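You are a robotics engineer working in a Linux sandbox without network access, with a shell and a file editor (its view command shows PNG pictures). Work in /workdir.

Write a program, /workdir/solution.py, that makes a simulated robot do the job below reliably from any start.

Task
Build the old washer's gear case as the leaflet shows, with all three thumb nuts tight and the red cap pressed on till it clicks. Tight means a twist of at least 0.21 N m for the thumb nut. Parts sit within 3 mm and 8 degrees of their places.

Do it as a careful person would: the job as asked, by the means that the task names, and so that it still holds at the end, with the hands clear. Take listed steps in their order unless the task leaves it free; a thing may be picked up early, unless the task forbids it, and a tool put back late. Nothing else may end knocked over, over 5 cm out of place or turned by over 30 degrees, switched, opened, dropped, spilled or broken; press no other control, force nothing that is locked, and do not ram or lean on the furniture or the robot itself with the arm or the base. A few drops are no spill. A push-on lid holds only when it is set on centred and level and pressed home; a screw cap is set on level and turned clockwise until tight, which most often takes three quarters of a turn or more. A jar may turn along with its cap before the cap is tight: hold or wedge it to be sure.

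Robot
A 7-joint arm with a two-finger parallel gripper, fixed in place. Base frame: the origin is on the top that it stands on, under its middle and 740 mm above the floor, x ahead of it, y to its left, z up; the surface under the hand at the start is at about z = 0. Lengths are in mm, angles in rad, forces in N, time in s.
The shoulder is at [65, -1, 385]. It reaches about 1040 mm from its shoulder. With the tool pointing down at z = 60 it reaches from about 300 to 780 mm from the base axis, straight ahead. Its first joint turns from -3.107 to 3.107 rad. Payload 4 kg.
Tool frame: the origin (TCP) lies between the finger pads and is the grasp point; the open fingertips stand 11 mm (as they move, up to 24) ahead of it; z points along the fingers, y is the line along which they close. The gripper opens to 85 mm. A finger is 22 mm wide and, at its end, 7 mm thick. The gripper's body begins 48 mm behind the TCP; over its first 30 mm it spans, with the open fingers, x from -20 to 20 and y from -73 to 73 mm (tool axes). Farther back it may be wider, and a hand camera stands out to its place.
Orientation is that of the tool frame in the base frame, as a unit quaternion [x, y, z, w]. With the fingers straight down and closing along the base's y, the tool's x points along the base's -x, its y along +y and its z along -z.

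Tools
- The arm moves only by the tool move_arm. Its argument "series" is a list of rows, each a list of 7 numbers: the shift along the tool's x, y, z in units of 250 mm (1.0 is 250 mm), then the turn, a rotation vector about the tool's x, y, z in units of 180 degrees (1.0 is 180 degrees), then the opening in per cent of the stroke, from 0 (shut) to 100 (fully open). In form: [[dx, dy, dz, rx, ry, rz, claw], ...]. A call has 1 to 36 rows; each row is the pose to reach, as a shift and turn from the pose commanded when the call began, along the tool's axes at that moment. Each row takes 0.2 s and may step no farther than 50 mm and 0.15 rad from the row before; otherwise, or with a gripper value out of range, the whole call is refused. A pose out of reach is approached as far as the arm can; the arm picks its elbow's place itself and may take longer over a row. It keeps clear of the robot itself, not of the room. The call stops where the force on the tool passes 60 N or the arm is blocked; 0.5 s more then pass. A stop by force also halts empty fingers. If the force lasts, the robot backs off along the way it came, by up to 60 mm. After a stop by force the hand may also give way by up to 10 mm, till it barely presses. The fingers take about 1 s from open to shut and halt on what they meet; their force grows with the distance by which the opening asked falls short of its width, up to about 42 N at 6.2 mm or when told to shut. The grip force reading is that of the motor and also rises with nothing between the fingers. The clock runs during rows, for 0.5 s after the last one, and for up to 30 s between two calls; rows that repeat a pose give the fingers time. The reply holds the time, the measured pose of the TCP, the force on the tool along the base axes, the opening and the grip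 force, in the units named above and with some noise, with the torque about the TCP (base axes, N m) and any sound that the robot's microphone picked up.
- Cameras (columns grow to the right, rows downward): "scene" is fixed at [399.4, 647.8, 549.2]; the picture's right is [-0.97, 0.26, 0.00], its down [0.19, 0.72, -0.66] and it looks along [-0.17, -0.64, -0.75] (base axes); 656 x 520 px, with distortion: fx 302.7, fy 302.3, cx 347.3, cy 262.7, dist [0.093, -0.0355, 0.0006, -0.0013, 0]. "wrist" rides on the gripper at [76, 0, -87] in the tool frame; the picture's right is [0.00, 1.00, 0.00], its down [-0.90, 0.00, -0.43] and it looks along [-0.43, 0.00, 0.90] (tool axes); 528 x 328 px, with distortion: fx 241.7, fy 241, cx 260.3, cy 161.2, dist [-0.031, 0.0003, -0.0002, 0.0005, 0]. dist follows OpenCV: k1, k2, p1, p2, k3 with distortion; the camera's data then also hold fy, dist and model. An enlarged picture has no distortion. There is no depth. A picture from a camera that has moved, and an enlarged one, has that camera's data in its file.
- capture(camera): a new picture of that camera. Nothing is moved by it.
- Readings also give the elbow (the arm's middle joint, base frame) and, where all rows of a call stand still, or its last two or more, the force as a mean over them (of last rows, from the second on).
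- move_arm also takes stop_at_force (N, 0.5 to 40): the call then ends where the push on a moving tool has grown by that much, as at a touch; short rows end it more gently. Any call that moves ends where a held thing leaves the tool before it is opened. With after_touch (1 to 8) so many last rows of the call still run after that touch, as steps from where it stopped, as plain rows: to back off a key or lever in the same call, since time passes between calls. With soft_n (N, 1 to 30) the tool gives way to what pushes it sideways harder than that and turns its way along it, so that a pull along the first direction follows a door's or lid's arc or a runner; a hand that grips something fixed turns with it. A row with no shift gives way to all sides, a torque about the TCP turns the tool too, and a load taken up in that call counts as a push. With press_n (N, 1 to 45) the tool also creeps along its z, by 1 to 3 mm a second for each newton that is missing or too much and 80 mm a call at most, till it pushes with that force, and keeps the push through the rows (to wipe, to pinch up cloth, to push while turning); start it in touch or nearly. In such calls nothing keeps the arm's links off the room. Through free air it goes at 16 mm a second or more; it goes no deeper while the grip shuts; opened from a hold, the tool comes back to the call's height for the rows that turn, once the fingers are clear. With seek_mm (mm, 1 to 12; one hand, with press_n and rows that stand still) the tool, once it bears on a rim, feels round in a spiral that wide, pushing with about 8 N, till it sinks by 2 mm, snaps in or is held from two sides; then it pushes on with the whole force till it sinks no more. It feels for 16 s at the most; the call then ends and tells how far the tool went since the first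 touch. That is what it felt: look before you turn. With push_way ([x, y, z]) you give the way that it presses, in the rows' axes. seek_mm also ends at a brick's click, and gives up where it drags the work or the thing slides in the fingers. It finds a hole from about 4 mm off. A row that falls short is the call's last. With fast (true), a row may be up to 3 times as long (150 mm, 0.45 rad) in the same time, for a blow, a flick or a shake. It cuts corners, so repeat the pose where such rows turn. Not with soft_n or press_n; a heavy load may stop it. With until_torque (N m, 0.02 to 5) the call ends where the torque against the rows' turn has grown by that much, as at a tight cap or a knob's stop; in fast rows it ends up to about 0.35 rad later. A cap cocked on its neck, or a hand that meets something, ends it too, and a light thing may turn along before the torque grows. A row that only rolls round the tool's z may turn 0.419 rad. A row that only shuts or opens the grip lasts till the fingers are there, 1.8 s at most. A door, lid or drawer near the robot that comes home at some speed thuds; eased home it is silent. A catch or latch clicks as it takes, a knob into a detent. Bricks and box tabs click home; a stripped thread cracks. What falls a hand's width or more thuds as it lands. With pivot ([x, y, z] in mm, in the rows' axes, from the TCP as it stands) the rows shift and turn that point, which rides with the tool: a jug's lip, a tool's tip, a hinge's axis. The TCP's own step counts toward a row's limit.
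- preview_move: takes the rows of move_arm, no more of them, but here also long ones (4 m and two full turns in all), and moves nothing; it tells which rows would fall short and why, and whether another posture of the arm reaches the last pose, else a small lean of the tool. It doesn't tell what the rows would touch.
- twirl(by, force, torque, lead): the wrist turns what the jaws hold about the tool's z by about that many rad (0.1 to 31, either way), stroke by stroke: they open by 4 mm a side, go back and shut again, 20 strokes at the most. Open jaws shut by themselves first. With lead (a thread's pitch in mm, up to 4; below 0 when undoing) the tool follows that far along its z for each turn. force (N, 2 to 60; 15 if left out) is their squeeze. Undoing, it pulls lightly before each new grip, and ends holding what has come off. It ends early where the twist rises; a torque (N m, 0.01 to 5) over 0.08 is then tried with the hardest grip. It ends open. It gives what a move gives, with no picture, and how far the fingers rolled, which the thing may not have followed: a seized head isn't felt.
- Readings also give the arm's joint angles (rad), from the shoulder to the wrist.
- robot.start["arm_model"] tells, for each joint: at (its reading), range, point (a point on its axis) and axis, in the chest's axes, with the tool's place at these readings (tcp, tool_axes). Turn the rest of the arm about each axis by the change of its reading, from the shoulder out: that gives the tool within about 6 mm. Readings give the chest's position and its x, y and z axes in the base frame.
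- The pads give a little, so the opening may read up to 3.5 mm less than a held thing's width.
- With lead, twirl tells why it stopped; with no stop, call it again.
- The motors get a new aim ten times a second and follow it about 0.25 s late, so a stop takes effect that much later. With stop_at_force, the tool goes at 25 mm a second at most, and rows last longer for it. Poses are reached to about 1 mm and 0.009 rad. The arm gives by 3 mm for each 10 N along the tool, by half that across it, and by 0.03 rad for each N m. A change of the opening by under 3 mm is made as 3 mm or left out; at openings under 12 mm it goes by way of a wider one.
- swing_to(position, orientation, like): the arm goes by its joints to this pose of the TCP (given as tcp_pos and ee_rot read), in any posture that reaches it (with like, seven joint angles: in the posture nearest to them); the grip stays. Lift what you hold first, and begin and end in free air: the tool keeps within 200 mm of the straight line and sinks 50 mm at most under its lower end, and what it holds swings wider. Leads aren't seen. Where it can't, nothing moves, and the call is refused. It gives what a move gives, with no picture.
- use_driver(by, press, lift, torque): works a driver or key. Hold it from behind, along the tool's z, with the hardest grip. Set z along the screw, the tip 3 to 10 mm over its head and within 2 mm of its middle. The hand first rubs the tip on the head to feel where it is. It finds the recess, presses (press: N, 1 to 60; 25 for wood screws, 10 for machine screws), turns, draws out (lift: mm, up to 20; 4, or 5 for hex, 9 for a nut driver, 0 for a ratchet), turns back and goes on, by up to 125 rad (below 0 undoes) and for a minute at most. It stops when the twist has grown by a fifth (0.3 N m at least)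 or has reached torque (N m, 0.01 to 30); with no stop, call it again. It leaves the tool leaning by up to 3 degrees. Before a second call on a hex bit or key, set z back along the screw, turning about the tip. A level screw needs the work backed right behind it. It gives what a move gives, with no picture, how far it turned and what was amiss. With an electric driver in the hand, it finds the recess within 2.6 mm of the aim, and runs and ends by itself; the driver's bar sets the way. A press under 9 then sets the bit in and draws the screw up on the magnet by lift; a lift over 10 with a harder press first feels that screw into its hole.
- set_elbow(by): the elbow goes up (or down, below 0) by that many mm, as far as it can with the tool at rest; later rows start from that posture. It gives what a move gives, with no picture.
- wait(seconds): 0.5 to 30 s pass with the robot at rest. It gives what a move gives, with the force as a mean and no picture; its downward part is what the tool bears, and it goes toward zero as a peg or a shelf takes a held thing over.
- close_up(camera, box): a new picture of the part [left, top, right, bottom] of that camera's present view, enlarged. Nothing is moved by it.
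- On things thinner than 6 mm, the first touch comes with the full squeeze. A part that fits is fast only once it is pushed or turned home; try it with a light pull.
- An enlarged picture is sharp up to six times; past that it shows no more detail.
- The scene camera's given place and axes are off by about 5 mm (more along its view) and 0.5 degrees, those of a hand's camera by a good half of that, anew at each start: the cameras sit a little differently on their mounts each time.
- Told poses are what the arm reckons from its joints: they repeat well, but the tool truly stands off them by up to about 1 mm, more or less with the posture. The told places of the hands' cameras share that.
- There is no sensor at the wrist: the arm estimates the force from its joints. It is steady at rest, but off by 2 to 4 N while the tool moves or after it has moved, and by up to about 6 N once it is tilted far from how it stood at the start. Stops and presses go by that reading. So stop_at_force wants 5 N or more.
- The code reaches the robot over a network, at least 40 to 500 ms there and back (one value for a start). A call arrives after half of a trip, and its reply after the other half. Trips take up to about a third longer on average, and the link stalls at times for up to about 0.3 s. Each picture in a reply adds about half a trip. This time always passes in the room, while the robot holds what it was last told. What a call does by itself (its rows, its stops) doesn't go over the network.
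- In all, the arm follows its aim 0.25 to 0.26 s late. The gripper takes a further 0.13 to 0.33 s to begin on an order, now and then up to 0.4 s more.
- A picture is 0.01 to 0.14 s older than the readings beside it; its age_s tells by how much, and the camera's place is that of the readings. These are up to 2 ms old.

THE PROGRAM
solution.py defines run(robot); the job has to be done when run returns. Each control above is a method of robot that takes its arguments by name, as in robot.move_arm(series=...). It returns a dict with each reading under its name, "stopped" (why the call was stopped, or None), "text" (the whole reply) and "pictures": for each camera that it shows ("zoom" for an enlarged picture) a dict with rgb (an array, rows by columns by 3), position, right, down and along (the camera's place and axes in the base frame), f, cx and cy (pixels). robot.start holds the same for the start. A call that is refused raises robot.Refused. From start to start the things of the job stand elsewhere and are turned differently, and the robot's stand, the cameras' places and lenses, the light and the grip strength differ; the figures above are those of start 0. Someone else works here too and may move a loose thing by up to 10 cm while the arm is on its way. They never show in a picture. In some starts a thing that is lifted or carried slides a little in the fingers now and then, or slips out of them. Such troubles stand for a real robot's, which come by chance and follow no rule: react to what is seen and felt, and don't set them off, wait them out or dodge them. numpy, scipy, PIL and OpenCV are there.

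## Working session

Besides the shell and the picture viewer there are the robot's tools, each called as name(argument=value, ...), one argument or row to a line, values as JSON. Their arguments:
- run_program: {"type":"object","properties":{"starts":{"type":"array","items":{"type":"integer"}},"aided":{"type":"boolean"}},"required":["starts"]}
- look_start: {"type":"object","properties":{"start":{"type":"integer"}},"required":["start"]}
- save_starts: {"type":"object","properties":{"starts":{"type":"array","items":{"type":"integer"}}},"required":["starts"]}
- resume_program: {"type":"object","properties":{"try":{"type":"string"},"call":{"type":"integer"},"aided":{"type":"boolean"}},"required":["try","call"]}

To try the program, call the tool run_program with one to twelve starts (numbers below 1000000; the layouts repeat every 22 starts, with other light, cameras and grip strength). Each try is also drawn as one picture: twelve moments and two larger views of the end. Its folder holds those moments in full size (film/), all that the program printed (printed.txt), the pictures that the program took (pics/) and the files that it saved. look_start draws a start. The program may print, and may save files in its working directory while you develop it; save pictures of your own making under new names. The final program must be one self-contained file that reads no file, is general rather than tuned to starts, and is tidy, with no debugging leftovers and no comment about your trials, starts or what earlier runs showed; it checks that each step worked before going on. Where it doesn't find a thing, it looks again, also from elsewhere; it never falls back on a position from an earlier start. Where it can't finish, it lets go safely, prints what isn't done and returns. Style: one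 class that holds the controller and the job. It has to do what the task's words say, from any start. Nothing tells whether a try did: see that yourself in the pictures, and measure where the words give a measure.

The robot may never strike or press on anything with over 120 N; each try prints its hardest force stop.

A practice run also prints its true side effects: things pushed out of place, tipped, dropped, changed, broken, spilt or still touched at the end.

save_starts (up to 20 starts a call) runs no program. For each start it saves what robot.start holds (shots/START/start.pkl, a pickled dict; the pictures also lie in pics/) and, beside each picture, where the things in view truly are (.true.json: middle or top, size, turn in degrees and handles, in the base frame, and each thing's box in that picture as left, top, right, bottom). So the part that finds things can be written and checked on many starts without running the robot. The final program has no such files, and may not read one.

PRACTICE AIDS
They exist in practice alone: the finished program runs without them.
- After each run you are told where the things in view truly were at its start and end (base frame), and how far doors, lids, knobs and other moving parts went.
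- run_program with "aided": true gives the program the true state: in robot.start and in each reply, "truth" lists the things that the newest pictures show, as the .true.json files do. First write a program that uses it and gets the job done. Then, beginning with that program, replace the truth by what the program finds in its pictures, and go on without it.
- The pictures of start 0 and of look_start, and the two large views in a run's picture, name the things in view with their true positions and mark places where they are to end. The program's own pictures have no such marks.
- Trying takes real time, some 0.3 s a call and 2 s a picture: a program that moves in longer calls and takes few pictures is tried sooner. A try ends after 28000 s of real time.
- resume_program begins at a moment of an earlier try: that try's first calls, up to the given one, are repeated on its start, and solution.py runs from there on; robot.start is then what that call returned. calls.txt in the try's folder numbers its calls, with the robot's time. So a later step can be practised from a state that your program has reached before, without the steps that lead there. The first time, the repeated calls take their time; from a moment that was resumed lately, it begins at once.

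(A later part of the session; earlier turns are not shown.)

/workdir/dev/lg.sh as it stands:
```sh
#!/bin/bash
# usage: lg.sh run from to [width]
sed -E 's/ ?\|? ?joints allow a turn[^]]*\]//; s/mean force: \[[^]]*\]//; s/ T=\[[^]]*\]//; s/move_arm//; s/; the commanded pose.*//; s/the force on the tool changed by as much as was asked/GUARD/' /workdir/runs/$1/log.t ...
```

run_program(
  starts=[11000,11001,11002,11003,11004,11006,11008,11009,11012,11015,11017,11018],
)

```text
start 11000: the program ran to its end; ended at 1512 s after 739 calls; force stops 0; side effects: none; picture: runs/033_start11000/film.png
truly, at the start (base frame, mm): thrust bearing middle [478.0, 472.0, 20.0], turned -180.0 degrees; thrust bearing middle [528.0, 472.0, 20.0], turned -180.0 degrees; flanged bush middle [485.0, 415.0, 26.0], turned -180.0 degrees; planet gear middle [215.0, 465.0, 21.0], turned -180.0 degrees; flanged bush middle [540.0, 415.0, 26.0], turned -180.0 degrees; planet gear middle [153.0, 465.0, 21.0], turned -180.0 degrees; flanged bush middle [595.0, 415.0, 26.0], turned -180.0 degrees; planet gear middle [91.0, 465.0, 21.0], turned -180.0 degrees; flanged bush middle [650.0, 415.0, 26.0], turned -180.0 degrees; planet gear middle [29.0, 465.0, 21.0], turned -180.0 degrees; sun gear shaft middle [485.0, 340.0, 51.0], turned -180.0 degrees; ring gear middle [615.0, 298.0, 27.0], turned -180.0 degrees; gear case cover middle [160.0, 303.0, 19.0], turned 180.0 degrees; shaft seal middle [25.0, 270.0, 20.0], turned -180.0 degrees; belt pulley middle [28.0, 345.0, 16.0], turned -180.0 degrees; thumb nut middle [585.0, 472.0, 16.0], turned -180.0 degrees
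truly, at the end (base frame, mm): sun gear shaft middle [351.0, 346.0, 75.0], turned -66.0 degrees; ring gear middle [350.0, 345.0, 41.0], turned -134.0 degrees; gear case cover middle [350.0, 333.0, 71.0], turned -180.0 degrees; shaft seal middle [25.0, 270.0, 20.0], turned -180.0 degrees; belt pulley middle [28.0, 345.0, 16.0], turned -180.0 degrees; thumb nut middle [412.0, 381.0, 80.0], turned -174.0 degrees; thumb nut middle [289.0, 381.0, 80.0], turned -127.0 degrees; thumb nut middle [685.0, 472.0, 16.0], turned -180.0 degrees; shaft cap middle [490.0, 265.0, 16.0], turned -180.0 degrees; gear case base middle [351.0, 346.0, 45.0], turned -180.0 degrees; green work board middle [350.0, 360.0, 9.0], turned -180.0 degrees; leaflet middle [413.0, 81.0, 133.0], turned 175.0 degrees
bearing: FD
bush: FD
planet: FD
planet: FD
sun: FD
sun: it is no longer where it was
nut: FD
nut: a pose was out of reach
nut: a pose was out of reach
nut: a pose was out of reach
nut: a pose was out of reach
nut: a pose was out of reach
nut: a pose was out of reach
nut: a pose was out of reach
nut: a pose was out of reach
nut: a pose was out of reach
nut: a pose was out of reach
nut: a pose was out of reach
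nut: a pose was out of reach
nut: a pose was out of reach
nut: a pose was out of reach
nut: a pose was out of reach
nut: a pose was out of reach
nut: a pose was out of reach
nut: a pose was out of reach
nut: a pose was out of reach
nut: a pose was out of reach
nut: a pose was out of reach
nut: a pose was out of reach
nut: a pose was out of reach
nut: a pose was out of reach
nut: a pose was out of reach
nut: a pose was out of reach
nut: a pose was out of reach
nut: a pose was out of reach
nut: a pose was out of reach
nut: a pose was out of reach
Not finished: the nut could not be fitted. Still to be fitted: 1 nut, 1 seal, 1 pulley, 1 cap.

start 11001: the program ran to its end; ended at 1285 s after 517 calls; force stops 0; side effects: none; picture: runs/033_start11001/film.png
truly, at the start (base frame, mm): thrust bearing middle [478.0, 472.0, 20.0], turned -180.0 degrees; thrust bearing middle [528.0, 472.0, 20.0], turned -180.0 degrees; flanged bush middle [485.0, 415.0, 26.0], turned -180.0 degrees; planet gear middle [215.0, 465.0, 21.0], turned -180.0 degrees; flanged bush middle [540.0, 415.0, 26.0], turned -180.0 degrees; planet gear middle [153.0, 465.0, 21.0], turned -180.0 degrees; flanged bush middle [595.0, 415.0, 26.0], turned -180.0 degrees; planet gear middle [91.0, 465.0, 21.0], turned -180.0 degrees; flanged bush middle [650.0, 415.0, 26.0], turned -180.0 degrees; planet gear middle [29.0, 465.0, 21.0], turned -180.0 degrees; sun gear shaft middle [485.0, 340.0, 51.0], turned -180.0 degrees; ring gear middle [615.0, 298.0, 27.0], turned -180.0 degrees; gear case cover middle [160.0, 303.0, 19.0], turned 180.0 degrees; shaft seal middle [25.0, 270.0, 20.0], turned -180.0 degrees; belt pulley middle [28.0, 345.0, 16.0], turned -180.0 degrees;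 thumb nut middle [585.0, 472.0, 16.0], turned -180.0 degrees
truly, at the end (base frame, mm): thrust bearing middle [351.0, 346.0, 27.0], turned -180.0 degrees; thrust bearing middle [349.0, 346.0, 55.0], turned 136.0 degrees; flanged bush middle [351.0, 377.0, 40.0], turned 179.0 degrees; planet gear middle [351.0, 377.0, 45.0], turned 31.0 degrees; flanged bush middle [319.0, 346.0, 40.0], turned -134.0 degrees; planet gear middle [319.0, 346.0, 45.0], turned 31.0 degrees; flanged bush middle [350.0, 314.0, 40.0], turned 179.0 degrees; planet gear middle [351.0, 314.0, 45.0], turned 166.0 degrees; planet gear middle [382.0, 346.0, 45.0], turned 180.0 degrees; sun gear shaft middle [346.0, 347.0, 76.0], turned 180.0 degrees; ring gear middle [410.0, 341.0, 57.0], turned 175.0 degrees; gear case cover middle [160.0, 303.0, 19.0], turned -180.0 degrees; shaft seal middle [25.0, 270.0, 20.0], turned -180.0 degrees; belt pulley middle [28.0, 345.0, 16.0], turned -180.0 degrees; thumb nut middle [585.0, 472.0, 16.0], turned 180.0 degrees; thumb nut middle [635.0, 472.0, 16.0], turned 180.0 degrees
bearing: stopped in row 1: the held thing left the tool; the commanded pose is now the measured one
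bush: stopped in row 2: the held thing left the tool; the commanded pose is now the measured one
planet: FD
planet: FD
planet: FD
ring: FD
ring: it was not found
ring: it was not found
ring: it was not found
Not finished: a ring was not found. Still to be fitted: 1 ring, 1 cover, 3 nut, 1 seal, 1 pulley, 1 cap.

start 11002: the program ran to its end; ended at 1524 s after 741 calls; force stops 0; side effects: none; picture: runs/033_start11002/film.png
truly, at the start (base frame, mm): thrust bearing middle [478.0, 472.0, 20.0], turned -180.0 degrees; thrust bearing middle [528.0, 472.0, 20.0], turned -180.0 degrees; flanged bush middle [485.0, 415.0, 26.0], turned -180.0 degrees; planet gear middle [215.0, 465.0, 21.0], turned -180.0 degrees; flanged bush middle [540.0, 415.0, 26.0], turned -180.0 degrees; planet gear middle [153.0, 465.0, 21.0], turned -180.0 degrees; flanged bush middle [595.0, 415.0, 26.0], turned -180.0 degrees; planet gear middle [91.0, 465.0, 21.0], turned -180.0 degrees; flanged bush middle [650.0, 415.0, 26.0], turned -180.0 degrees; planet gear middle [29.0, 465.0, 21.0], turned -180.0 degrees; sun gear shaft middle [485.0, 340.0, 51.0], turned -180.0 degrees; ring gear middle [615.0, 298.0, 27.0], turned -180.0 degrees; gear case cover middle [160.0, 303.0, 19.0], turned 180.0 degrees; shaft seal middle [25.0, 270.0, 20.0], turned -180.0 degrees; belt pulley middle [28.0, 345.0, 16.0], turned -180.0 degrees; thumb nut middle [585.0, 472.0, 16.0], turned -180.0 degrees
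truly, at the end (base frame, mm): sun gear shaft middle [351.0, 346.0, 75.0], turned -80.0 degrees; ring gear middle [351.0, 346.0, 41.0], turned -136.0 degrees; gear case cover middle [351.0, 333.0, 71.0], turned 180.0 degrees; shaft seal middle [25.0, 270.0, 20.0], turned -180.0 degrees; belt pulley middle [28.0, 345.0, 16.0], turned -180.0 degrees; thumb nut middle [412.0, 381.0, 80.0], turned 141.0 degrees; thumb nut middle [289.0, 381.0, 80.0], turned -172.0 degrees; thumb nut middle [685.0, 472.0, 16.0], turned -180.0 degrees; shaft cap middle [490.0, 265.0, 16.0], turned -180.0 degrees; gear case base middle [351.0, 346.0, 45.0], turned 180.0 degrees; green work board middle [350.0, 360.0, 9.0], turned -180.0 degrees; leaflet middle [380.0, 74.0, 133.0], turned -178.0 degrees
bearing: stopped in row 1: the held thing left the tool; the commanded pose is now the measured one
bush: FD
bush: stopped in row 6: the held thing left the tool; the commanded pose is now the measured one
bush: FD
planet: FD
planet: FD
sun: FD
sun: the fingers met something beside it
sun: the fingers met something beside it
sun: it had to be pushed to where there is more room
sun: stopped in row 3: the held thing left the tool; the commanded pose is now the measured one
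sun: the fingers met something beside it
sun: the fingers met something beside it
sun: it had to be pushed to where there is more room
nut: FD
nut: a pose was out of reach
nut: a pose was out of reach
nut: a pose was out of reach
nut: a pose was out of reach
nut: a pose was out of reach
nut: a pose was out of reach
nut: a pose was out of reach
nut: a pose was out of reach
nut: a pose was out of reach
nut: a pose was out of reach
nut: a pose was out of reach
nut: a pose was out of reach
nut: a pose was out of reach
nut: a pose was out of reach
nut: a pose was out of reach
nut: a pose was out of reach
nut: a pose was out of reach
nut: a pose was out of reach
nut: a pose was out of reach
nut: a pose was out of reach
nut: a pose was out of reach
nut: a pose was out of reach
nut: a pose was out of reach
nut: a pose was out of reach
nut: a pose was out of reach
nut: a pose was out of reach
nut: a pose was out of reach
nut: a pose was out of reach
nut: a pose was out of reach
nut: a pose was out of reach
Not finished: the nut could not be fitted. Still to be fitted: 1 nut, 1 seal, 1 pulley, 1 cap.

start 11003: the program ran to its end; ended at 1252 s after 402 calls; force stops 0; side effects: gear planet1 on the floor; picture: runs/033_start11003/film.png
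truly, at the start (base frame, mm): thrust bearing middle [478.0, 472.0, 20.0], turned -180.0 degrees; thrust bearing middle [528.0, 472.0, 20.0], turned -180.0 degrees; flanged bush middle [485.0, 415.0, 26.0], turned -180.0 degrees; planet gear middle [215.0, 465.0, 21.0], turned -180.0 degrees; flanged bush middle [540.0, 415.0, 26.0], turned -180.0 degrees; planet gear middle [153.0, 465.0, 21.0], turned -180.0 degrees; flanged bush middle [595.0, 415.0, 26.0], turned -180.0 degrees; planet gear middle [91.0, 465.0, 21.0], turned -180.0 degrees; flanged bush middle [650.0, 415.0, 26.0], turned -180.0 degrees; planet gear middle [29.0, 465.0, 21.0], turned -180.0 degrees; sun gear shaft middle [485.0, 340.0, 51.0], turned -180.0 degrees; ring gear middle [615.0, 298.0, 27.0], turned -180.0 degrees; gear case cover middle [160.0, 303.0, 19.0], turned 180.0 degrees; shaft seal middle [25.0, 270.0, 20.0], turned -180.0 degrees; belt pulley middle [28.0, 345.0, 16.0], turned -180.0 degrees; thumb nut middle [585.0, 472.0, 16.0], turned -180.0 degrees
truly, at the end (base frame, mm): thrust bearing middle [350.0, 346.0, 27.0], turned -180.0 degrees; thrust bearing middle [528.0, 472.0, 20.0], turned -180.0 degrees; flanged bush middle [350.0, 377.0, 40.0], turned 179.0 degrees; planet gear middle [1432.0, 685.0, -724.0], turned 177.0 degrees; flanged bush middle [319.0, 346.0, 40.0], turned 141.0 degrees; planet gear middle [153.0, 465.0, 21.0], turned -180.0 degrees; flanged bush middle [350.0, 314.0, 40.0], turned 180.0 degrees; planet gear middle [91.0, 465.0, 21.0], turned -180.0 degrees; flanged bush middle [381.0, 345.0, 40.0], turned 135.0 degrees; planet gear middle [29.0, 465.0, 21.0], turned -180.0 degrees; sun gear shaft middle [485.0, 340.0, 51.0], turned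 180.0 degrees; ring gear middle [615.0, 298.0, 27.0], turned 180.0 degrees; gear case cover middle [160.0, 303.0, 19.0], turned 180.0 degrees; shaft seal middle [25.0, 270.0, 20.0], turned -180.0 degrees; belt pulley middle [28.0, 345.0, 16.0], turned 180.0 degrees; thumb nut middle [585.0, 472.0, 16.0], turned 180.0 degrees
bearing: stopped in row 1: the held thing left the tool; the commanded pose is now the measured one
bush: FD
planet: FD
planet: it was not found
While looking for the planet: a pose was out of reach
While looking for the planet: a pose was out of reach
planet: it was not found
While looking for the planet: a pose was out of reach
planet: it was not found
Not finished: dev time cap. Still to be fitted: 1 bearing, 4 planet, 1 sun, 1 ring, 1 cover, 3 nut, 1 seal, 1 pulley, 1 cap.

start 11004: the program ran to its end; ended at 1525 s after 686 calls; force stops 0; side effects: none; picture: runs/033_start11004/film.png
truly, at the start (base frame, mm): thrust bearing middle [478.0, 472.0, 20.0], turned -180.0 degrees; thrust bearing middle [528.0, 472.0, 20.0], turned -180.0 degrees; flanged bush middle [485.0, 415.0, 26.0], turned -180.0 degrees; planet gear middle [215.0, 465.0, 21.0], turned -180.0 degrees; flanged bush middle [540.0, 415.0, 26.0], turned -180.0 degrees; planet gear middle [153.0, 465.0, 21.0], turned -180.0 degrees; flanged bush middle [595.0, 415.0, 26.0], turned -180.0 degrees; planet gear middle [91.0, 465.0, 21.0], turned -180.0 degrees; flanged bush middle [650.0, 415.0, 26.0], turned -180.0 degrees; planet gear middle [29.0, 465.0, 21.0], turned -180.0 degrees; sun gear shaft middle [485.0, 340.0, 51.0], turned -180.0 degrees; ring gear middle [615.0, 298.0, 27.0], turned -180.0 degrees; gear case cover middle [160.0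, 303.0, 19.0], turned 180.0 degrees; shaft seal middle [25.0, 270.0, 20.0], turned -180.0 degrees; belt pulley middle [28.0, 345.0, 16.0], turned -180.0 degrees; thumb nut middle [585.0, 472.0, 16.0], turned -180.0 degrees
truly, at the end (base frame, mm): sun gear shaft middle [350.0, 346.0, 75.0], turned 153.0 degrees; ring gear middle [351.0, 346.0, 41.0], turned 155.0 degrees; gear case cover middle [360.0, 351.0, 71.0], turned -60.0 degrees; shaft seal middle [25.0, 270.0, 20.0], turned -180.0 degrees; belt pulley middle [28.0, 345.0, 16.0], turned -180.0 degrees; thumb nut middle [412.0, 382.0, 80.0], turned 142.0 degrees; thumb nut middle [289.0, 381.0, 80.0], turned -165.0 degrees; thumb nut middle [685.0, 472.0, 16.0], turned -180.0 degrees; shaft cap middle [493.0, 259.0, 16.0], turned 175.0 degrees; gear case base middle [350.0, 346.0, 45.0], turned -180.0 degrees; green work board middle [350.0, 360.0, 9.0], turned -180.0 degrees; leaflet middle [357.0, 79.0, 133.0], turned 179.0 degrees
bush: FD
planet: FD
sun: FD
bearing: stopped in row 1: the held thing left the tool; the commanded pose is now the measured one
ring: FD
ring: stopped in row 6: the held thing left the tool; the commanded pose is now the measured one
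cover: FD
nut: stopped in row 9: the held thing left the tool; the commanded pose is now the measured one
nut: a pose was out of reach
nut: a pose was out of reach
nut: a pose was out of reach
nut: a pose was out of reach
nut: a pose was out of reach
nut: a pose was out of reach
nut: a pose was out of reach
nut: a pose was out of reach
nut: a pose was out of reach
nut: a pose was out of reach
nut: a pose was out of reach
nut: a pose was out of reach
nut: a pose was out of reach
nut: a pose was out of reach
nut: a pose was out of reach
nut: a pose was out of reach
nut: a pose was out of reach
nut: a pose was out of reach
nut: a pose was out of reach
nut: a pose was out of reach
nut: a pose was out of reach
nut: a pose was out of reach
nut: a pose was out of reach
nut: a pose was out of reach
nut: a pose was out of reach
nut: a pose was out of reach
nut: a pose was out of reach
nut: a pose was out of reach
nut: a pose was out of reach
nut: a pose was out of reach
Not finished: the nut could not be fitted. Still to be fitted: 1 nut, 1 seal, 1 pulley, 1 cap.

start 11006: the program ran to its end; ended at 1415 s after 629 calls; force stops 0; side effects: none; picture: runs/033_start11006/film.png
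truly, at the start (base frame, mm): thrust bearing middle [478.0, 472.0, 20.0], turned -180.0 degrees; thrust bearing middle [528.0, 472.0, 20.0], turned -180.0 degrees; flanged bush middle [485.0, 415.0, 26.0], turned -180.0 degrees; planet gear middle [215.0, 465.0, 21.0], turned -180.0 degrees; flanged bush middle [540.0, 415.0, 26.0], turned -180.0 degrees; planet gear middle [153.0, 465.0, 21.0], turned -180.0 degrees; flanged bush middle [595.0, 415.0, 26.0], turned -180.0 degrees; planet gear middle [91.0, 465.0, 21.0], turned -180.0 degrees; flanged bush middle [650.0, 415.0, 26.0], turned -180.0 degrees; planet gear middle [29.0, 465.0, 21.0], turned -180.0 degrees; sun gear shaft middle [485.0, 340.0, 51.0], turned -180.0 degrees; ring gear middle [615.0, 298.0, 27.0], turned -180.0 degrees; gear case cover middle [160.0, 303.0, 19.0], turned 180.0 degrees; shaft seal middle [25.0, 270.0, 20.0], turned -180.0 degrees; belt pulley middle [28.0, 345.0, 16.0], turned -180.0 degrees; thumb nut middle [585.0, 472.0, 16.0], turned -180.0 degrees
truly, at the end (base frame, mm): sun gear shaft middle [351.0, 346.0, 75.0], turned -180.0 degrees; ring gear middle [352.0, 346.0, 41.0], turned -135.0 degrees; gear case cover middle [351.0, 334.0, 71.0], turned 180.0 degrees; shaft seal middle [25.0, 270.0, 20.0], turned -180.0 degrees; belt pulley middle [28.0, 345.0, 16.0], turned -180.0 degrees; thumb nut middle [412.0, 382.0, 80.0], turned -135.0 degrees; thumb nut middle [289.0, 382.0, 80.0], turned -127.0 degrees; thumb nut middle [685.0, 472.0, 16.0], turned -180.0 degrees; shaft cap middle [490.0, 265.0, 16.0], turned -180.0 degrees; gear case base middle [351.0, 346.0, 45.0], turned -180.0 degrees; green work board middle [350.0, 360.0, 9.0], turned -180.0 degrees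; leaflet middle [432.0, 62.0, 133.0], turned -173.0 degrees
bearing: FD
bush: stopped in row 3: the held thing left the tool; the commanded pose is now the measured one
planet: FD
planet: FD
sun: FD
bearing: FD
nut: a pose was out of reach
nut: a pose was out of reach
nut: a pose was out of reach
nut: a pose was out of reach
nut: a pose was out of reach
nut: a pose was out of reach
nut: a pose was out of reach
nut: a pose was out of reach
nut: a pose was out of reach
nut: a pose was out of reach
nut: a pose was out of reach
nut: a pose was out of reach
nut: a pose was out of reach
nut: a pose was out of reach
nut: a pose was out of reach
nut: a pose was out of reach
nut: a pose was out of reach
nut: a pose was out of reach
nut: a pose was out of reach
nut: a pose was out of reach
nut: a pose was out of reach
nut: a pose was out of reach
nut: a pose was out of reach
nut: a pose was out of reach
nut: a pose was out of reach
nut: a pose was out of reach
nut: a pose was out of reach
nut: a pose was out of reach
nut: a pose was out of reach
nut: a pose was out of reach
Not finished: the nut could not be fitted. Still to be fitted: 1 nut, 1 seal, 1 pulley, 1 cap.

start 11008: the program ran to its end; ended at 1386 s after 539 calls; force stops 0; side effects: none; picture: runs/033_start11008/film.png
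truly, at the start (base frame, mm): thrust bearing middle [478.0, 472.0, 20.0], turned -180.0 degrees; thrust bearing middle [528.0, 472.0, 20.0], turned -180.0 degrees; flanged bush middle [485.0, 415.0, 26.0], turned -180.0 degrees; planet gear middle [215.0, 465.0, 21.0], turned -180.0 degrees; flanged bush middle [540.0, 415.0, 26.0], turned -180.0 degrees; planet gear middle [153.0, 465.0, 21.0], turned -180.0 degrees; flanged bush middle [595.0, 415.0, 26.0], turned -180.0 degrees; planet gear middle [91.0, 465.0, 21.0], turned -180.0 degrees; flanged bush middle [650.0, 415.0, 26.0], turned -180.0 degrees; planet gear middle [29.0, 465.0, 21.0], turned -180.0 degrees; sun gear shaft middle [485.0, 340.0, 51.0], turned -180.0 degrees; ring gear middle [615.0, 298.0, 27.0], turned -180.0 degrees; gear case cover middle [160.0, 303.0, 19.0], turned 180.0 degrees; shaft seal middle [25.0, 270.0, 20.0], turned -180.0 degrees; belt pulley middle [28.0, 345.0, 16.0], turned -180.0 degrees; thumb nut middle [585.0, 472.0, 16.0], turned -180.0 degrees
truly, at the end (base frame, mm): thrust bearing middle [351.0, 346.0, 27.0], turned -128.0 degrees; thrust bearing middle [351.0, 346.0, 53.0], turned 133.0 degrees; flanged bush middle [382.0, 346.0, 40.0], turned 123.0 degrees; planet gear middle [382.0, 346.0, 45.0], turned 174.0 degrees; flanged bush middle [351.0, 377.0, 40.0], turned 179.0 degrees; planet gear middle [351.0, 377.0, 45.0], turned 176.0 degrees; flanged bush middle [319.0, 346.0, 40.0], turned -119.0 degrees; planet gear middle [319.0, 346.0, 45.0], turned -180.0 degrees; flanged bush middle [351.0, 315.0, 40.0], turned 178.0 degrees; planet gear middle [351.0, 315.0, 45.0], turned 179.0 degrees; sun gear shaft middle [351.0, 346.0, 75.0], turned 180.0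 degrees; ring gear middle [352.0, 346.0, 41.0], turned 152.0 degrees; gear case cover middle [277.0, 306.0, 51.0], turned 163.0 degrees; shaft seal middle [25.0, 270.0, 20.0], turned -180.0 degrees; belt pulley middle [28.0, 345.0, 16.0], turned -180.0 degrees; thumb nut middle [585.0, 472.0, 16.0], turned -180.0 degrees
bearing: FD
bearing: the fingers closed on nothing
bearing: stopped in row 6: the held thing left the tool; the commanded pose is now the measured one
bearing: stopped in row 1: the held thing left the tool; the commanded pose is now the measured one
bush: FD
planet: FD
bearing: FD
ring: FD
cover: FD
cover: it was not found
cover: the fingers met something beside it
cover: the fingers met something beside it
cover: it had to be pushed to where there is more room
cover: the fingers met something beside it
cover: the fingers met something beside it
cover: it had to be pushed to where there is more room
cover: the fingers met something beside it
cover: the fingers met something beside it
cover: it had to be pushed to where there is more room
cover: the fingers met something beside it
Not finished: dev time cap. Still to be fitted: 1 cover, 3 nut, 1 seal, 1 pulley, 1 cap.

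start 11009: the program ran to its end; ended at 1349 s after 716 calls; force stops 0; side effects: none; picture: runs/033_start11009/film.png
truly, at the start (base frame, mm): thrust bearing middle [478.0, 472.0, 20.0], turned -180.0 degrees; thrust bearing middle [528.0, 472.0, 20.0], turned -180.0 degrees; flanged bush middle [485.0, 415.0, 26.0], turned -180.0 degrees; planet gear middle [215.0, 465.0, 21.0], turned -180.0 degrees; flanged bush middle [540.0, 415.0, 26.0], turned -180.0 degrees; planet gear middle [153.0, 465.0, 21.0], turned -180.0 degrees; flanged bush middle [595.0, 415.0, 26.0], turned -180.0 degrees; planet gear middle [91.0, 465.0, 21.0], turned -180.0 degrees; flanged bush middle [650.0, 415.0, 26.0], turned -180.0 degrees; planet gear middle [29.0, 465.0, 21.0], turned -180.0 degrees; sun gear shaft middle [485.0, 340.0, 51.0], turned -180.0 degrees; ring gear middle [615.0, 298.0, 27.0], turned -180.0 degrees; gear case cover middle [160.0, 303.0, 19.0], turned 180.0 degrees; shaft seal middle [25.0, 270.0, 20.0], turned -180.0 degrees; belt pulley middle [28.0, 345.0, 16.0], turned -180.0 degrees; thumb nut middle [585.0, 472.0, 16.0], turned -180.0 degrees
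truly, at the end (base frame, mm): sun gear shaft middle [351.0, 346.0, 75.0], turned -179.0 degrees; ring gear middle [351.0, 345.0, 41.0], turned -134.0 degrees; gear case cover middle [351.0, 333.0, 71.0], turned -180.0 degrees; shaft seal middle [25.0, 270.0, 20.0], turned -180.0 degrees; belt pulley middle [28.0, 345.0, 16.0], turned -180.0 degrees; thumb nut middle [412.0, 381.0, 80.0], turned -135.0 degrees; thumb nut middle [289.0, 381.0, 80.0], turned -128.0 degrees; thumb nut middle [685.0, 472.0, 16.0], turned -180.0 degrees; shaft cap middle [490.0, 265.0, 16.0], turned -180.0 degrees; gear case base middle [350.0, 346.0, 45.0], turned -180.0 degrees; green work board middle [350.0, 360.0, 9.0], turned -180.0 degrees; leaflet middle [354.0, 75.0, 133.0], turned 176.0 degrees
bearing: FD
bush: FD
bush: FD
planet: FD
planet: it is no longer where it was
planet: FD
While looking for the planet: a pose was out of reach
bearing: FD
nut: a pose was out of reach
nut: a pose was out of reach
nut: a pose was out of reach
nut: a pose was out of reach
nut: a pose was out of reach
nut: a pose was out of reach
nut: a pose was out of reach
nut: a pose was out of reach
nut: a pose was out of reach
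nut: a pose was out of reach
nut: a pose was out of reach
nut: a pose was out of reach
nut: a pose was out of reach
nut: a pose was out of reach
nut: a pose was out of reach
nut: a pose was out of reach
nut: a pose was out of reach
nut: a pose was out of reach
nut: a pose was out of reach
nut: a pose was out of reach
nut: a pose was out of reach
nut: a pose was out of reach
nut: a pose was out of reach
nut: a pose was out of reach
nut: a pose was out of reach
nut: a pose was out of reach
nut: a pose was out of reach
nut: a pose was out of reach
nut: a pose was out of reach
nut: a pose was out of reach
Not finished: the nut could not be fitted. Still to be fitted: 1 nut, 1 seal, 1 pulley, 1 cap.

start 11012: the program ran to its end; ended at 1280 s after 664 calls; force stops 0; side effects: none; picture: runs/033_start11012/film.png
truly, at the start (base frame, mm): thrust bearing middle [478.0, 472.0, 20.0], turned -180.0 degrees; thrust bearing middle [528.0, 472.0, 20.0], turned -180.0 degrees; flanged bush middle [485.0, 415.0, 26.0], turned -180.0 degrees; planet gear middle [215.0, 465.0, 21.0], turned -180.0 degrees; flanged bush middle [540.0, 415.0, 26.0], turned -180.0 degrees; planet gear middle [153.0, 465.0, 21.0], turned -180.0 degrees; flanged bush middle [595.0, 415.0, 26.0], turned -180.0 degrees; planet gear middle [91.0, 465.0, 21.0], turned -180.0 degrees; flanged bush middle [650.0, 415.0, 26.0], turned -180.0 degrees; planet gear middle [29.0, 465.0, 21.0], turned -180.0 degrees; sun gear shaft middle [485.0, 340.0, 51.0], turned -180.0 degrees; ring gear middle [615.0, 298.0, 27.0], turned -180.0 degrees; gear case cover middle [160.0, 303.0, 19.0], turned 180.0 degrees; shaft seal middle [25.0, 270.0, 20.0], turned -180.0 degrees; belt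 pulley middle [28.0, 345.0, 16.0], turned -180.0 degrees; thumb nut middle [585.0, 472.0, 16.0], turned -180.0 degrees
truly, at the end (base frame, mm): sun gear shaft middle [350.0, 345.0, 75.0], turned 180.0 degrees; ring gear middle [350.0, 345.0, 41.0], turned 130.0 degrees; gear case cover middle [350.0, 333.0, 71.0], turned 180.0 degrees; shaft seal middle [25.0, 270.0, 20.0], turned -180.0 degrees; belt pulley middle [28.0, 345.0, 16.0], turned -180.0 degrees; thumb nut middle [412.0, 381.0, 80.0], turned -142.0 degrees; thumb nut middle [289.0, 381.0, 80.0], turned -134.0 degrees; thumb nut middle [685.0, 472.0, 16.0], turned -180.0 degrees; shaft cap middle [490.0, 265.0, 16.0], turned -180.0 degrees; gear case base middle [351.0, 346.0, 45.0], turned -180.0 degrees; green work board middle [350.0, 360.0, 9.0], turned -180.0 degrees; leaflet middle [429.0, 82.0, 133.0], turned -177.0 degrees
bush: FD
planet: FD
planet: FD
bearing: FD
bearing: stopped in row 1: the held thing left the tool; the commanded pose is now the measured one
ring: FD
nut: a pose was out of reach
nut: a pose was out of reach
nut: a pose was out of reach
nut: a pose was out of reach
nut: a pose was out of reach
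nut: a pose was out of reach
nut: a pose was out of reach
nut: a pose was out of reach
nut: a pose was out of reach
nut: a pose was out of reach
nut: a pose was out of reach
nut: a pose was out of reach
nut: a pose was out of reach
nut: a pose was out of reach
nut: a pose was out of reach
nut: a pose was out of reach
nut: a pose was out of reach
nut: a pose was out of reach
nut: a pose was out of reach
nut: a pose was out of reach
nut: a pose was out of reach
nut: a pose was out of reach
nut: a pose was out of reach
nut: a pose was out of reach
nut: a pose was out of reach
nut: a pose was out of reach
nut: a pose was out of reach
nut: a pose was out of reach
nut: a pose was out of reach
nut: a pose was out of reach
Not finished: the nut could not be fitted. Still to be fitted: 1 nut, 1 seal, 1 pulley, 1 cap.

start 11015: the program ran to its end; ended at 743 s after 266 calls; force stops 0; side effects: none; picture: runs/033_start11015/film.png
truly, at the start (base frame, mm): thrust bearing middle [478.0, 472.0, 20.0], turned -180.0 degrees; thrust bearing middle [528.0, 472.0, 20.0], turned -180.0 degrees; flanged bush middle [485.0, 415.0, 26.0], turned -180.0 degrees; planet gear middle [215.0, 465.0, 21.0], turned -180.0 degrees; flanged bush middle [540.0, 415.0, 26.0], turned -180.0 degrees; planet gear middle [153.0, 465.0, 21.0], turned -180.0 degrees; flanged bush middle [595.0, 415.0, 26.0], turned -180.0 degrees; planet gear middle [91.0, 465.0, 21.0], turned -180.0 degrees; flanged bush middle [650.0, 415.0, 26.0], turned -180.0 degrees; planet gear middle [29.0, 465.0, 21.0], turned -180.0 degrees; sun gear shaft middle [485.0, 340.0, 51.0], turned -180.0 degrees; ring gear middle [615.0, 298.0, 27.0], turned -180.0 degrees; gear case cover middle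 [160.0, 303.0, 19.0], turned 180.0 degrees; shaft seal middle [25.0, 270.0, 20.0], turned -180.0 degrees; belt pulley middle [28.0, 345.0, 16.0], turned -180.0 degrees; thumb nut middle [585.0, 472.0, 16.0], turned -180.0 degrees
truly, at the end (base frame, mm): thrust bearing middle [363.0, 359.0, 27.0], turned 179.0 degrees; thrust bearing middle [528.0, 472.0, 20.0], turned -180.0 degrees; flanged bush middle [485.0, 415.0, 26.0], turned -180.0 degrees; planet gear middle [215.0, 465.0, 21.0], turned -180.0 degrees; flanged bush middle [540.0, 415.0, 26.0], turned -180.0 degrees; planet gear middle [153.0, 465.0, 21.0], turned -180.0 degrees; flanged bush middle [595.0, 415.0, 26.0], turned -180.0 degrees; planet gear middle [91.0, 465.0, 21.0], turned -180.0 degrees; flanged bush middle [650.0, 415.0, 26.0], turned -180.0 degrees; planet gear middle [29.0, 465.0, 21.0], turned -180.0 degrees; sun gear shaft middle [485.0, 340.0, 51.0], turned -180.0 degrees; ring gear middle [615.0, 298.0, 27.0], turned -180.0 degrees; gear case cover middle [160.0, 303.0, 19.0], turned -180.0 degrees; shaft seal middle [25.0, 270.0, 20.0], turned -180.0 degrees; belt pulley middle [28.0, 345.0, 16.0], turned -180.0 degrees; thumb nut middle [585.0, 472.0, 16.0], turned -180.0 degrees
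bearing: stopped in row 11: the held thing left the tool; the commanded pose is now the measured one
bearing: the fingers met something beside it
bearing: the fingers met something beside it
bearing: it had to be pushed to where there is more room
bearing: the fingers met something beside it
bearing: the fingers met something beside it
bearing: it had to be pushed to where there is more room
bearing: the fingers met something beside it
bearing: the fingers met something beside it
bearing: it had to be pushed to where there is more room
bearing: the fingers met something beside it
bearing: the fingers met something beside it
bearing: it had to be pushed to where there is more room
bearing: the fingers met something beside it
bearing: the fingers met something beside it
bearing: it had to be pushed to where there is more room
bearing: the fingers met something beside it
bearing: the fingers met something beside it
bearing: it had to be pushed to where there is more room
bearing: the fingers met something beside it
bearing: the fingers met something beside it
bearing: it had to be pushed to where there is more room
bearing: the fingers met something beside it
bearing: the fingers met something beside it
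bearing: it had to be pushed to where there is more room
bearing: the fingers met something beside it
bearing: the fingers met something beside it
bearing: it had to be pushed to where there is more room
bearing: the fingers met something beside it
bearing: the fingers met something beside it
Not finished: the bearing could not be fitted. Still to be fitted: 2 bearing, 4 bush, 4 planet, 1 sun, 1 ring, 1 cover, 3 nut, 1 seal, 1 pulley, 1 cap.

start 11017: the program ran to its end; ended at 1186 s after 664 calls; force stops 0; side effects: none; picture: runs/033_start11017/film.png
truly, at the start (base frame, mm): thrust bearing middle [478.0, 472.0, 20.0], turned -180.0 degrees; thrust bearing middle [528.0, 472.0, 20.0], turned -180.0 degrees; flanged bush middle [485.0, 415.0, 26.0], turned -180.0 degrees; planet gear middle [215.0, 465.0, 21.0], turned -180.0 degrees; flanged bush middle [540.0, 415.0, 26.0], turned -180.0 degrees; planet gear middle [153.0, 465.0, 21.0], turned -180.0 degrees; flanged bush middle [595.0, 415.0, 26.0], turned -180.0 degrees; planet gear middle [91.0, 465.0, 21.0], turned -180.0 degrees; flanged bush middle [650.0, 415.0, 26.0], turned -180.0 degrees; planet gear middle [29.0, 465.0, 21.0], turned -180.0 degrees; sun gear shaft middle [485.0, 340.0, 51.0], turned -180.0 degrees; ring gear middle [615.0, 298.0, 27.0], turned -180.0 degrees; gear case cover middle [160.0, 303.0, 19.0], turned 180.0 degrees; shaft seal middle [25.0, 270.0, 20.0], turned -180.0 degrees; belt pulley middle [28.0, 345.0, 16.0], turned -180.0 degrees; thumb nut middle [585.0, 472.0, 16.0], turned -180.0 degrees
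truly, at the end (base frame, mm): sun gear shaft middle [351.0, 346.0, 75.0], turned 179.0 degrees; ring gear middle [351.0, 346.0, 41.0], turned -134.0 degrees; gear case cover middle [351.0, 334.0, 71.0], turned 180.0 degrees; shaft seal middle [25.0, 270.0, 20.0], turned -180.0 degrees; belt pulley middle [28.0, 345.0, 16.0], turned -180.0 degrees; thumb nut middle [412.0, 381.0, 80.0], turned -142.0 degrees; thumb nut middle [289.0, 381.0, 80.0], turned 105.0 degrees; thumb nut middle [685.0, 472.0, 16.0], turned -180.0 degrees; shaft cap middle [490.0, 265.0, 16.0], turned -180.0 degrees; gear case base middle [351.0, 346.0, 45.0], turned -180.0 degrees; green work board middle [350.0, 360.0, 9.0], turned -180.0 degrees; leaflet middle [372.0, 67.0, 133.0], turned -177.0 degrees
bearing: FD
bush: FD
bush: FD
bush: the fingers met something beside it
bush: the fingers met something beside it
bush: it had to be pushed to where there is more room
planet: FD
ring: it is no longer where it was
nut: FD
nut: a pose was out of reach
nut: a pose was out of reach
nut: a pose was out of reach
nut: a pose was out of reach
nut: a pose was out of reach
nut: a pose was out of reach
nut: a pose was out of reach
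nut: a pose was out of reach
nut: a pose was out of reach
nut: a pose was out of reach
nut: a pose was out of reach
nut: a pose was out of reach
nut: a pose was out of reach
nut: a pose was out of reach
nut: a pose was out of reach
nut: a pose was out of reach
nut: a pose was out of reach
nut: a pose was out of reach
nut: a pose was out of reach
nut: a pose was out of reach
nut: a pose was out of reach
nut: a pose was out of reach
nut: a pose was out of reach
nut: a pose was out of reach
nut: a pose was out of reach
nut: a pose was out of reach
nut: a pose was out of reach
nut: a pose was out of reach
nut: a pose was out of reach
nut: a pose was out of reach
Not finished: the nut could not be fitted. Still to be fitted: 1 nut, 1 seal, 1 pulley, 1 cap.

start 11018: the program ran to its end; ended at 818 s after 655 calls; force stops 0; side effects: gear cover is still touched; picture: runs/033_start11018/film.png
truly, at the start (base frame, mm): thrust bearing middle [478.0, 472.0, 20.0], turned -180.0 degrees; thrust bearing middle [528.0, 472.0, 20.0], turned -180.0 degrees; flanged bush middle [485.0, 415.0, 26.0], turned -180.0 degrees; planet gear middle [215.0, 465.0, 21.0], turned -180.0 degrees; flanged bush middle [540.0, 415.0, 26.0], turned -180.0 degrees; planet gear middle [153.0, 465.0, 21.0], turned -180.0 degrees; flanged bush middle [595.0, 415.0, 26.0], turned -180.0 degrees; planet gear middle [91.0, 465.0, 21.0], turned -180.0 degrees; flanged bush middle [650.0, 415.0, 26.0], turned -180.0 degrees; planet gear middle [29.0, 465.0, 21.0], turned -180.0 degrees; sun gear shaft middle [485.0, 340.0, 51.0], turned -180.0 degrees; ring gear middle [615.0, 298.0, 27.0], turned -180.0 degrees; gear case cover middle [160.0, 303.0, 19.0], turned 180.0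 degrees; shaft seal middle [25.0, 270.0, 20.0], turned -180.0 degrees; belt pulley middle [28.0, 345.0, 16.0], turned -180.0 degrees; thumb nut middle [585.0, 472.0, 16.0], turned -180.0 degrees
truly, at the end (base frame, mm): thrust bearing middle [351.0, 346.0, 53.0], turned -135.0 degrees; planet gear middle [382.0, 346.0, 45.0], turned -147.0 degrees; flanged bush middle [351.0, 377.0, 40.0], turned 132.0 degrees; planet gear middle [351.0, 377.0, 45.0], turned -14.0 degrees; planet gear middle [319.0, 346.0, 45.0], turned -164.0 degrees; planet gear middle [351.0, 315.0, 45.0], turned 179.0 degrees; sun gear shaft middle [351.0, 346.0, 75.0], turned 180.0 degrees; ring gear middle [351.0, 346.0, 41.0], turned -131.0 degrees; gear case cover middle [487.0, 529.0, 487.0], turned 173.0 degrees; shaft seal middle [25.0, 270.0, 20.0], turned -180.0 degrees; belt pulley middle [28.0, 345.0, 16.0], turned -180.0 degrees; thumb nut middle [585.0, 472.0, 16.0], turned -180.0 degrees; thumb nut middle [635.0, 472.0, 16.0], turned -180.0 degrees; thumb nut middle [685.0, 472.0, 16.0], turned -180.0 degrees; shaft cap middle [490.0, 265.0, 16.0], turned -180.0 degrees
bush: FD
planet: stopped in row 8: the held thing left the tool; the commanded pose is now the measured one
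planet: FD
planet: FD
ring: it is no longer where it was
cover: FD
cover: the wrist has turned over
cover: row 1 steps farther than a row can; nothing moved
cover: row 1 steps farther than a row can; nothing moved
cover: row 1 steps farther than a row can; nothing moved
cover: row 1 steps farther than a row can; nothing moved
cover: row 1 steps farther than a row can; nothing moved
cover: row 1 steps farther than a row can; nothing moved
cover: row 1 steps farther than a row can; nothing moved
cover: row 1 steps farther than a row can; nothing moved
cover: row 1 steps farther than a row can; nothing moved
cover: row 1 steps farther than a row can; nothing moved
cover: row 1 steps farther than a row can; nothing moved
cover: row 1 steps farther than a row can; nothing moved
cover: row 1 steps farther than a row can; nothing moved
cover: row 1 steps farther than a row can; nothing moved
cover: row 1 steps farther than a row can; nothing moved
cover: row 1 steps farther than a row can; nothing moved
cover: row 1 steps farther than a row can; nothing moved
cover: row 1 steps farther than a row can; nothing moved
cover: row 1 steps farther than a row can; nothing moved
cover: row 1 steps farther than a row can; nothing moved
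cover: row 1 steps farther than a row can; nothing moved
cover: row 1 steps farther than a row can; nothing moved
cover: row 1 steps farther than a row can; nothing moved
cover: row 1 steps farther than a row can; nothing moved
cover: row 1 steps farther than a row can; nothing moved
cover: row 1 steps farther than a row can; nothing moved
cover: row 1 steps farther than a row can; nothing moved
cover: row 1 steps farther than a row can; nothing moved
Not finished: the cover could not be fitted. Still to be fitted: 1 cover, 3 nut, 1 seal, 1 pulley, 1 cap.
While withdrawing: row 1 steps farther than a row can; nothing moved
While withdrawing: row 1 steps farther than a row can; nothing moved
While withdrawing: row 1 steps farther than a row can; nothing moved
```

```bash
cd /workdir; n=$(grep 'install 16' runs/033_start11012/log.txt | sed -E 's/.*call ([0-9]+).*/\1/'); dev/lg.sh 033_start11012 $n $((n+9)) 600 | sed -E "s/\{'position'[^}]*\}//; s/ F=\[[^]]*\]//; s/out of reach, approached as far as the arm can//" | cut -c1-200; echo; n=$(grep -B1 -m1 'turned over' runs/033_start11018/log.txt | head -1 | sed -E 's/#([0-9]+).*/\1/'); dev/lg.sh 033_start11018 $((n-12)) $((n+9)) 900 | sed -E "s/([0-9]\.[0-9]{2})[0-9]+/\1/g; s/, 'orientation'[^}]*//; s/ F=\[[^]]*\]//; s/out of reach, approached as far as the arm can//; s/\{'series.*//" | cut -c1-230
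```

```text
   fit height_on nut [289.06, 381.35, 73.28] axis [-0.018, -0.002] head -0.0 score 0.62 tint [0.89, 0.47] d=[0.5, 0.3, 8.7]
  -> height_on 8.700896099986437
== install 16 nut at call 482 t=841 real=2720
#483 t=845 r=5 [15] travel<locate  p=[628.0, 457.6, 83.5] gap=33.1 gf=0.0 j7=0.45 
#484 t=847 r=2 [7] travel<locate  p=[635.9, 459.3, 83.6] gap=33.1 gf=0.1 j7=0.44 : row 1 (row 1: joint 4 at its end (1 is at the shoulder); short by 21.0 mm and 0.035 rad)
  !! locate: Setback a pose was out of reach
  !! pick: Setback a pose was out of reach
#485 t=850 r=4 [7] untwist<regroup  p=[633.3, 458.7, 162.8] gap=33.1 gf=0.0 j7=0.44 : row 3 (row 3: joint 4 at its end (1 is at the shoulder); short by 40.0 mm and 0.0 rad)
#486 t=851 r=2 swing_to[0] untwist<regroup  p=[642.0, 458.6, 262.0] gap=33.1 gf=0.1 j7=0.43 
#487 t=853 r=2 swing_to[0] untwist<regroup  p=[606.3, 473.5, 361.1] gap=33.1 gf=0.0 j7=0.53 
#488 t=855 r=3 swing_to[0] untwist<regroup  p=[495.3, 427.3, 360.9] gap=33.1 gf=0.1 j7=0.62 
#489 t=857 r=3 swing_to[0] untwist<regroup  p=[364.0, 350.8, 360.8] gap=33.1 gf=0.1 j7=0.70 
  -> untwist None
#490 t=861 r=5 [16] travel<locate  p=[638.4, 454.9, 84.5] gap=33.1 gf=0.1 j7=0.44 : row 14 (row 14: joint 4 at its end (1 is at the shoulder); short by 20.0 mm and 0.035 rad)
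  !! locate: Setback a pose was out of reach
  !! pick: Setback a pose was out of reach
#491 t=864 r=4 [7] untwist<regroup  p=[636.2, 453.4, 153.5] gap=33.1 gf=0.2 j7=0.46 : row 2 (row 2: joint 4 at its end (1 is at the shoulder); short by 10.0 mm and 0.0 rad)

#389 t=667 r=1 [1] _pick<install  p=[350.2, 345.6, 188.1] gap=58.3 gf=0.1 j7=1.09 
#390 t=669 r=3 [5] travel<overview  p=[349.2, 365.7, 292.2] gap=85.2 gf=0.0 j7=0.96 
  -> take_stock cap 490,265,7 0.66; nut 634,472,7 0.76; nut 585,472,7 0.76; nut 684,473,7 0.56; pulley 28,344,7 0.73; seal 24,265,7 0.78
  -> fallen 391 [349.0, 346.0, 7.0] cover 254,330,37 0.30 ax[-0.47, -0.11, 0.87]
  -> fallen 391 [350.0, 346.0, 32.0] 
  -> fallen 391 [350.0, 346.0, 65.0] cover 353,378,110 0.17 ax[0.13, 0.54, 0.83]
#392 t=702 r=36 [7] travel<locate  p=[249.8, 328.8, 148.3] gap=56.4 gf=0.0 j7=0.99 
   fit recognise cover [253.47, 330.5, 36.6] axis [-0.47, -0.11] head 27.6 score 0.53 tint [0.99, 0.49] d=[-0.7, 0.2, -0.0]
  -> locate cover 254,330,37 0.30 ax[-0.47, -0.11, 0.87] => cover 253,330,37 0.40 ax[-0.47, -0.11, 0.87]
  -> search None
#394 t=709 r=9 [3] travel<locate  p=[248.7, 328.8, 127.8] gap=56.4 gf=0.0 j7=1.04 
   fit recognise cover [253.08, 330.36, 36.36] axis [-0.47, -0.11] head 27.5 score 0.53 tint [0.99, 0.55] d=[-0.4, -0.1, -0.2]
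  -> locate cover 253,330,37 0.40 ax[-0.47, -0.11, 0.87] => cover 253,330,37 0.38 ax[-0.47, -0.11, 0.87]
#396 t=718 r=10 [3] travel<pick  p=[248.5, 330.1, 129.3] gap=48.4 gf=0.0 j7=1.04 
#397 t=722 r=5 [17] travel<pick  p=[237.5, 326.8, 155.7] gap=48.4 gf=0.1 j7=-0.09 
#398 t=724 r=3 set_elbow[0] raise_elbow<travel {'by': 28.76} p=[238.2, 326.7, 155.4] gap=48.4 gf=0.1 j7=0.41 
#399 t=728 r=6 [18] pick<_pick {'stop_at_force': 10} p=[238.3, 326.5, 65.1] gap=48.4 gf=0.1 j7=-0.22 
#400 t=730 r=11 [1] grip<pick  p=[238.2, 326.5, 65.1] gap=37.2 gf=43.9 j7=-0.22 
  -> pick None
#401 t=733 r=12 [8] travel<sight  p=[237.8, 326.8, 168.4] gap=37.2 gf=44.0 j7=1.78 
  !! sight: Setback the wrist has turned over
  !! put_on: Setback the wrist has turned over
#402 t=734 r=2 [1] grip<regroup  p=[237.8, 326.6, 168.3] gap=37.2 gf=44.0 j7=1.78 
#403 t=736 r=5 [5] untwist<regroup  p=[237.8, 326.1, 361.5] gap=37.2 gf=43.5 j7=2.09 
#404 t=736 r=2 swing_to[0] untwist<regroup {'position': [237.39, 325.97, 361.45], 'like': [0.43, 0.29, -0.81, 1.76, -2.91, -1.18, 2.08]} p=[237.7, 326.1, 361.4] gap=37.2 gf=44.1 j7=2.09 
#405 t=739 r=5 swing_to[0] untwist<regroup {'position': [403.47, 423.25, 409.74], 'like': [0.50, 0.31, -0.67, 1.72, -2.42, -0.77, 1.85]} p=[403.6, 423.7, 409.4] gap=36.9 gf=43.9 j7=1.84 
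#406 t=741 r=5 swing_to[0] untwist<regroup {'position': [468.47, 524.68, 504.15], 'like': [0.57, 0.32, -0.54, 1.67, -1.94, -0.37, 1.62]} p=[468.0, 525.5, 504.1] gap=36.9 gf=44.4 j7=1.62 
REFUSED swing_to it found no way there; nothing moved {'position': [429.25, 601.52, 551.91], 'like': [0.65, 0.34, -0.40, 1.63, -1.45, 0.02, 1.39]}
REFUSED swing_to it found no way there; nothing moved {'position': [353.20, 610.04, 506.95], 'like': [0.72, 0.36, -0.27, 1.59, -0.97, 0.43, 1.16]}
REFUSED swing_to it found no way there; nothing moved {'position': [320.10, 521.01, 410.70], 'like': [0.79, 0.37, -0.13, 1.54, -0.48, 0.83, 0.93]}
REFUSED swing_to it found no way there; nothing moved {'position': [356.00, 352.00, 360.99], 'like': [0.86, 0.39, -2.60e-05, 1.50, -6.36e-05, 1.23, 0.70]}
  -> untwist None
REFUSED  row 1 steps farther than a row can; nothing moved 
  !! sight: Setback row 1 steps farther than a row can; nothing moved
  !! put_on: Setback row 1 steps farther than a row can; nothing moved
#407 t=742 r=2 [1] grip<regroup  p=[468.3, 525.1, 503.9] gap=36.9 gf=44.2 j7=1.62 
REFUSED  row 1 steps farther than a row can; nothing moved 
#408 t=743 r=2 swing_to[0] untwist<regroup {'position': [468.88, 524.80, 504.43], 'like': [0.59, 0.32, -0.52, 1.67, -1.94, -0.37, 1.62]} p=[469.5, 525.0, 504.4] gap=36.9 gf=43.7 j7=1.63 
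REFUSED swing_to it found no way there; nothing moved {'position': [429.58, 601.91, 552.26], 'like': [0.66, 0.34, -0.39, 1.63, -1.45, 0.02, 1.39]}
REFUSED swing_to it found no way there; nothing moved {'position': [353.47, 610.50, 507.23], 'like': [0.73, 0.36, -0.26, 1.59, -0.97, 0.43, 1.16]}
REFUSED swing_to it found no way there; nothing moved {'position': [320.27, 521.31, 410.89], 'like': [0.79, 0.37, -0.13, 1.54, -0.48, 0.83, 0.93]}
REFUSED swing_to it found no way there; nothing moved {'position': [356.00, 352.00, 360.99], 'like': [0.86, 0.39, -2.60e-05, 1.50, -6.36e-05, 1.23, 0.70]}
  -> untwist None
REFUSED  row 1 steps farther than a row can; nothing moved 
  !! sight: Setback row 1 steps farther than a row can; nothing moved
  !! put_on: Setback row 1 steps farther than a row can; nothing moved
#409 t=744 r=2 [1] grip<regroup  p=[469.2, 525.0, 504.3] gap=36.9 gf=43.8 j7=1.63 
REFUSED  row 1 steps farther than a row can; nothing moved 
#410 t=745 r=2 swing_to[0] untwist<regroup {'position': [469.08, 524.97, 503.48], 'like': [0.59, 0.32, -0.52, 1.67, -1.94, -0.37, 1.63]} p=[469.2, 525.2, 503.5] gap=36.9 gf=43.9 j7=1.62 
REFUSED swing_to it found no way there; nothing moved {'position': [430.01, 602.08, 551.85], 'like': [0.66, 0.34, -0.39, 1.63, -1.46, 0.02, 1.39]}
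REFUSED swing_to it found no way there; nothing moved {'position': [353.66, 610.76, 507.18], 'like': [0.73, 0.36, -0.26, 1.59, -0.97, 0.43, 1.16]}
REFUSED swing_to it found no way there; nothing moved {'position': [320.23, 521.53, 410.87], 'like': [0.79, 0.37, -0.13, 1.54, -0.48, 0.83, 0.93]}
REFUSED swing_to it found no way there; nothing moved {'position': [356.00, 352.00, 360.99], 'like': [0.86, 0.39, -2.60e-05, 1.50, -6.36e-05, 1.23, 0.70]}
  -> untwist None
REFUSED  row 1 steps farther than a row can; nothing moved 
  !! sight: Setback row 1 steps farther than a row can; nothing moved
  !! put_on: Setback row 1 steps farther than a row can; nothing moved
```

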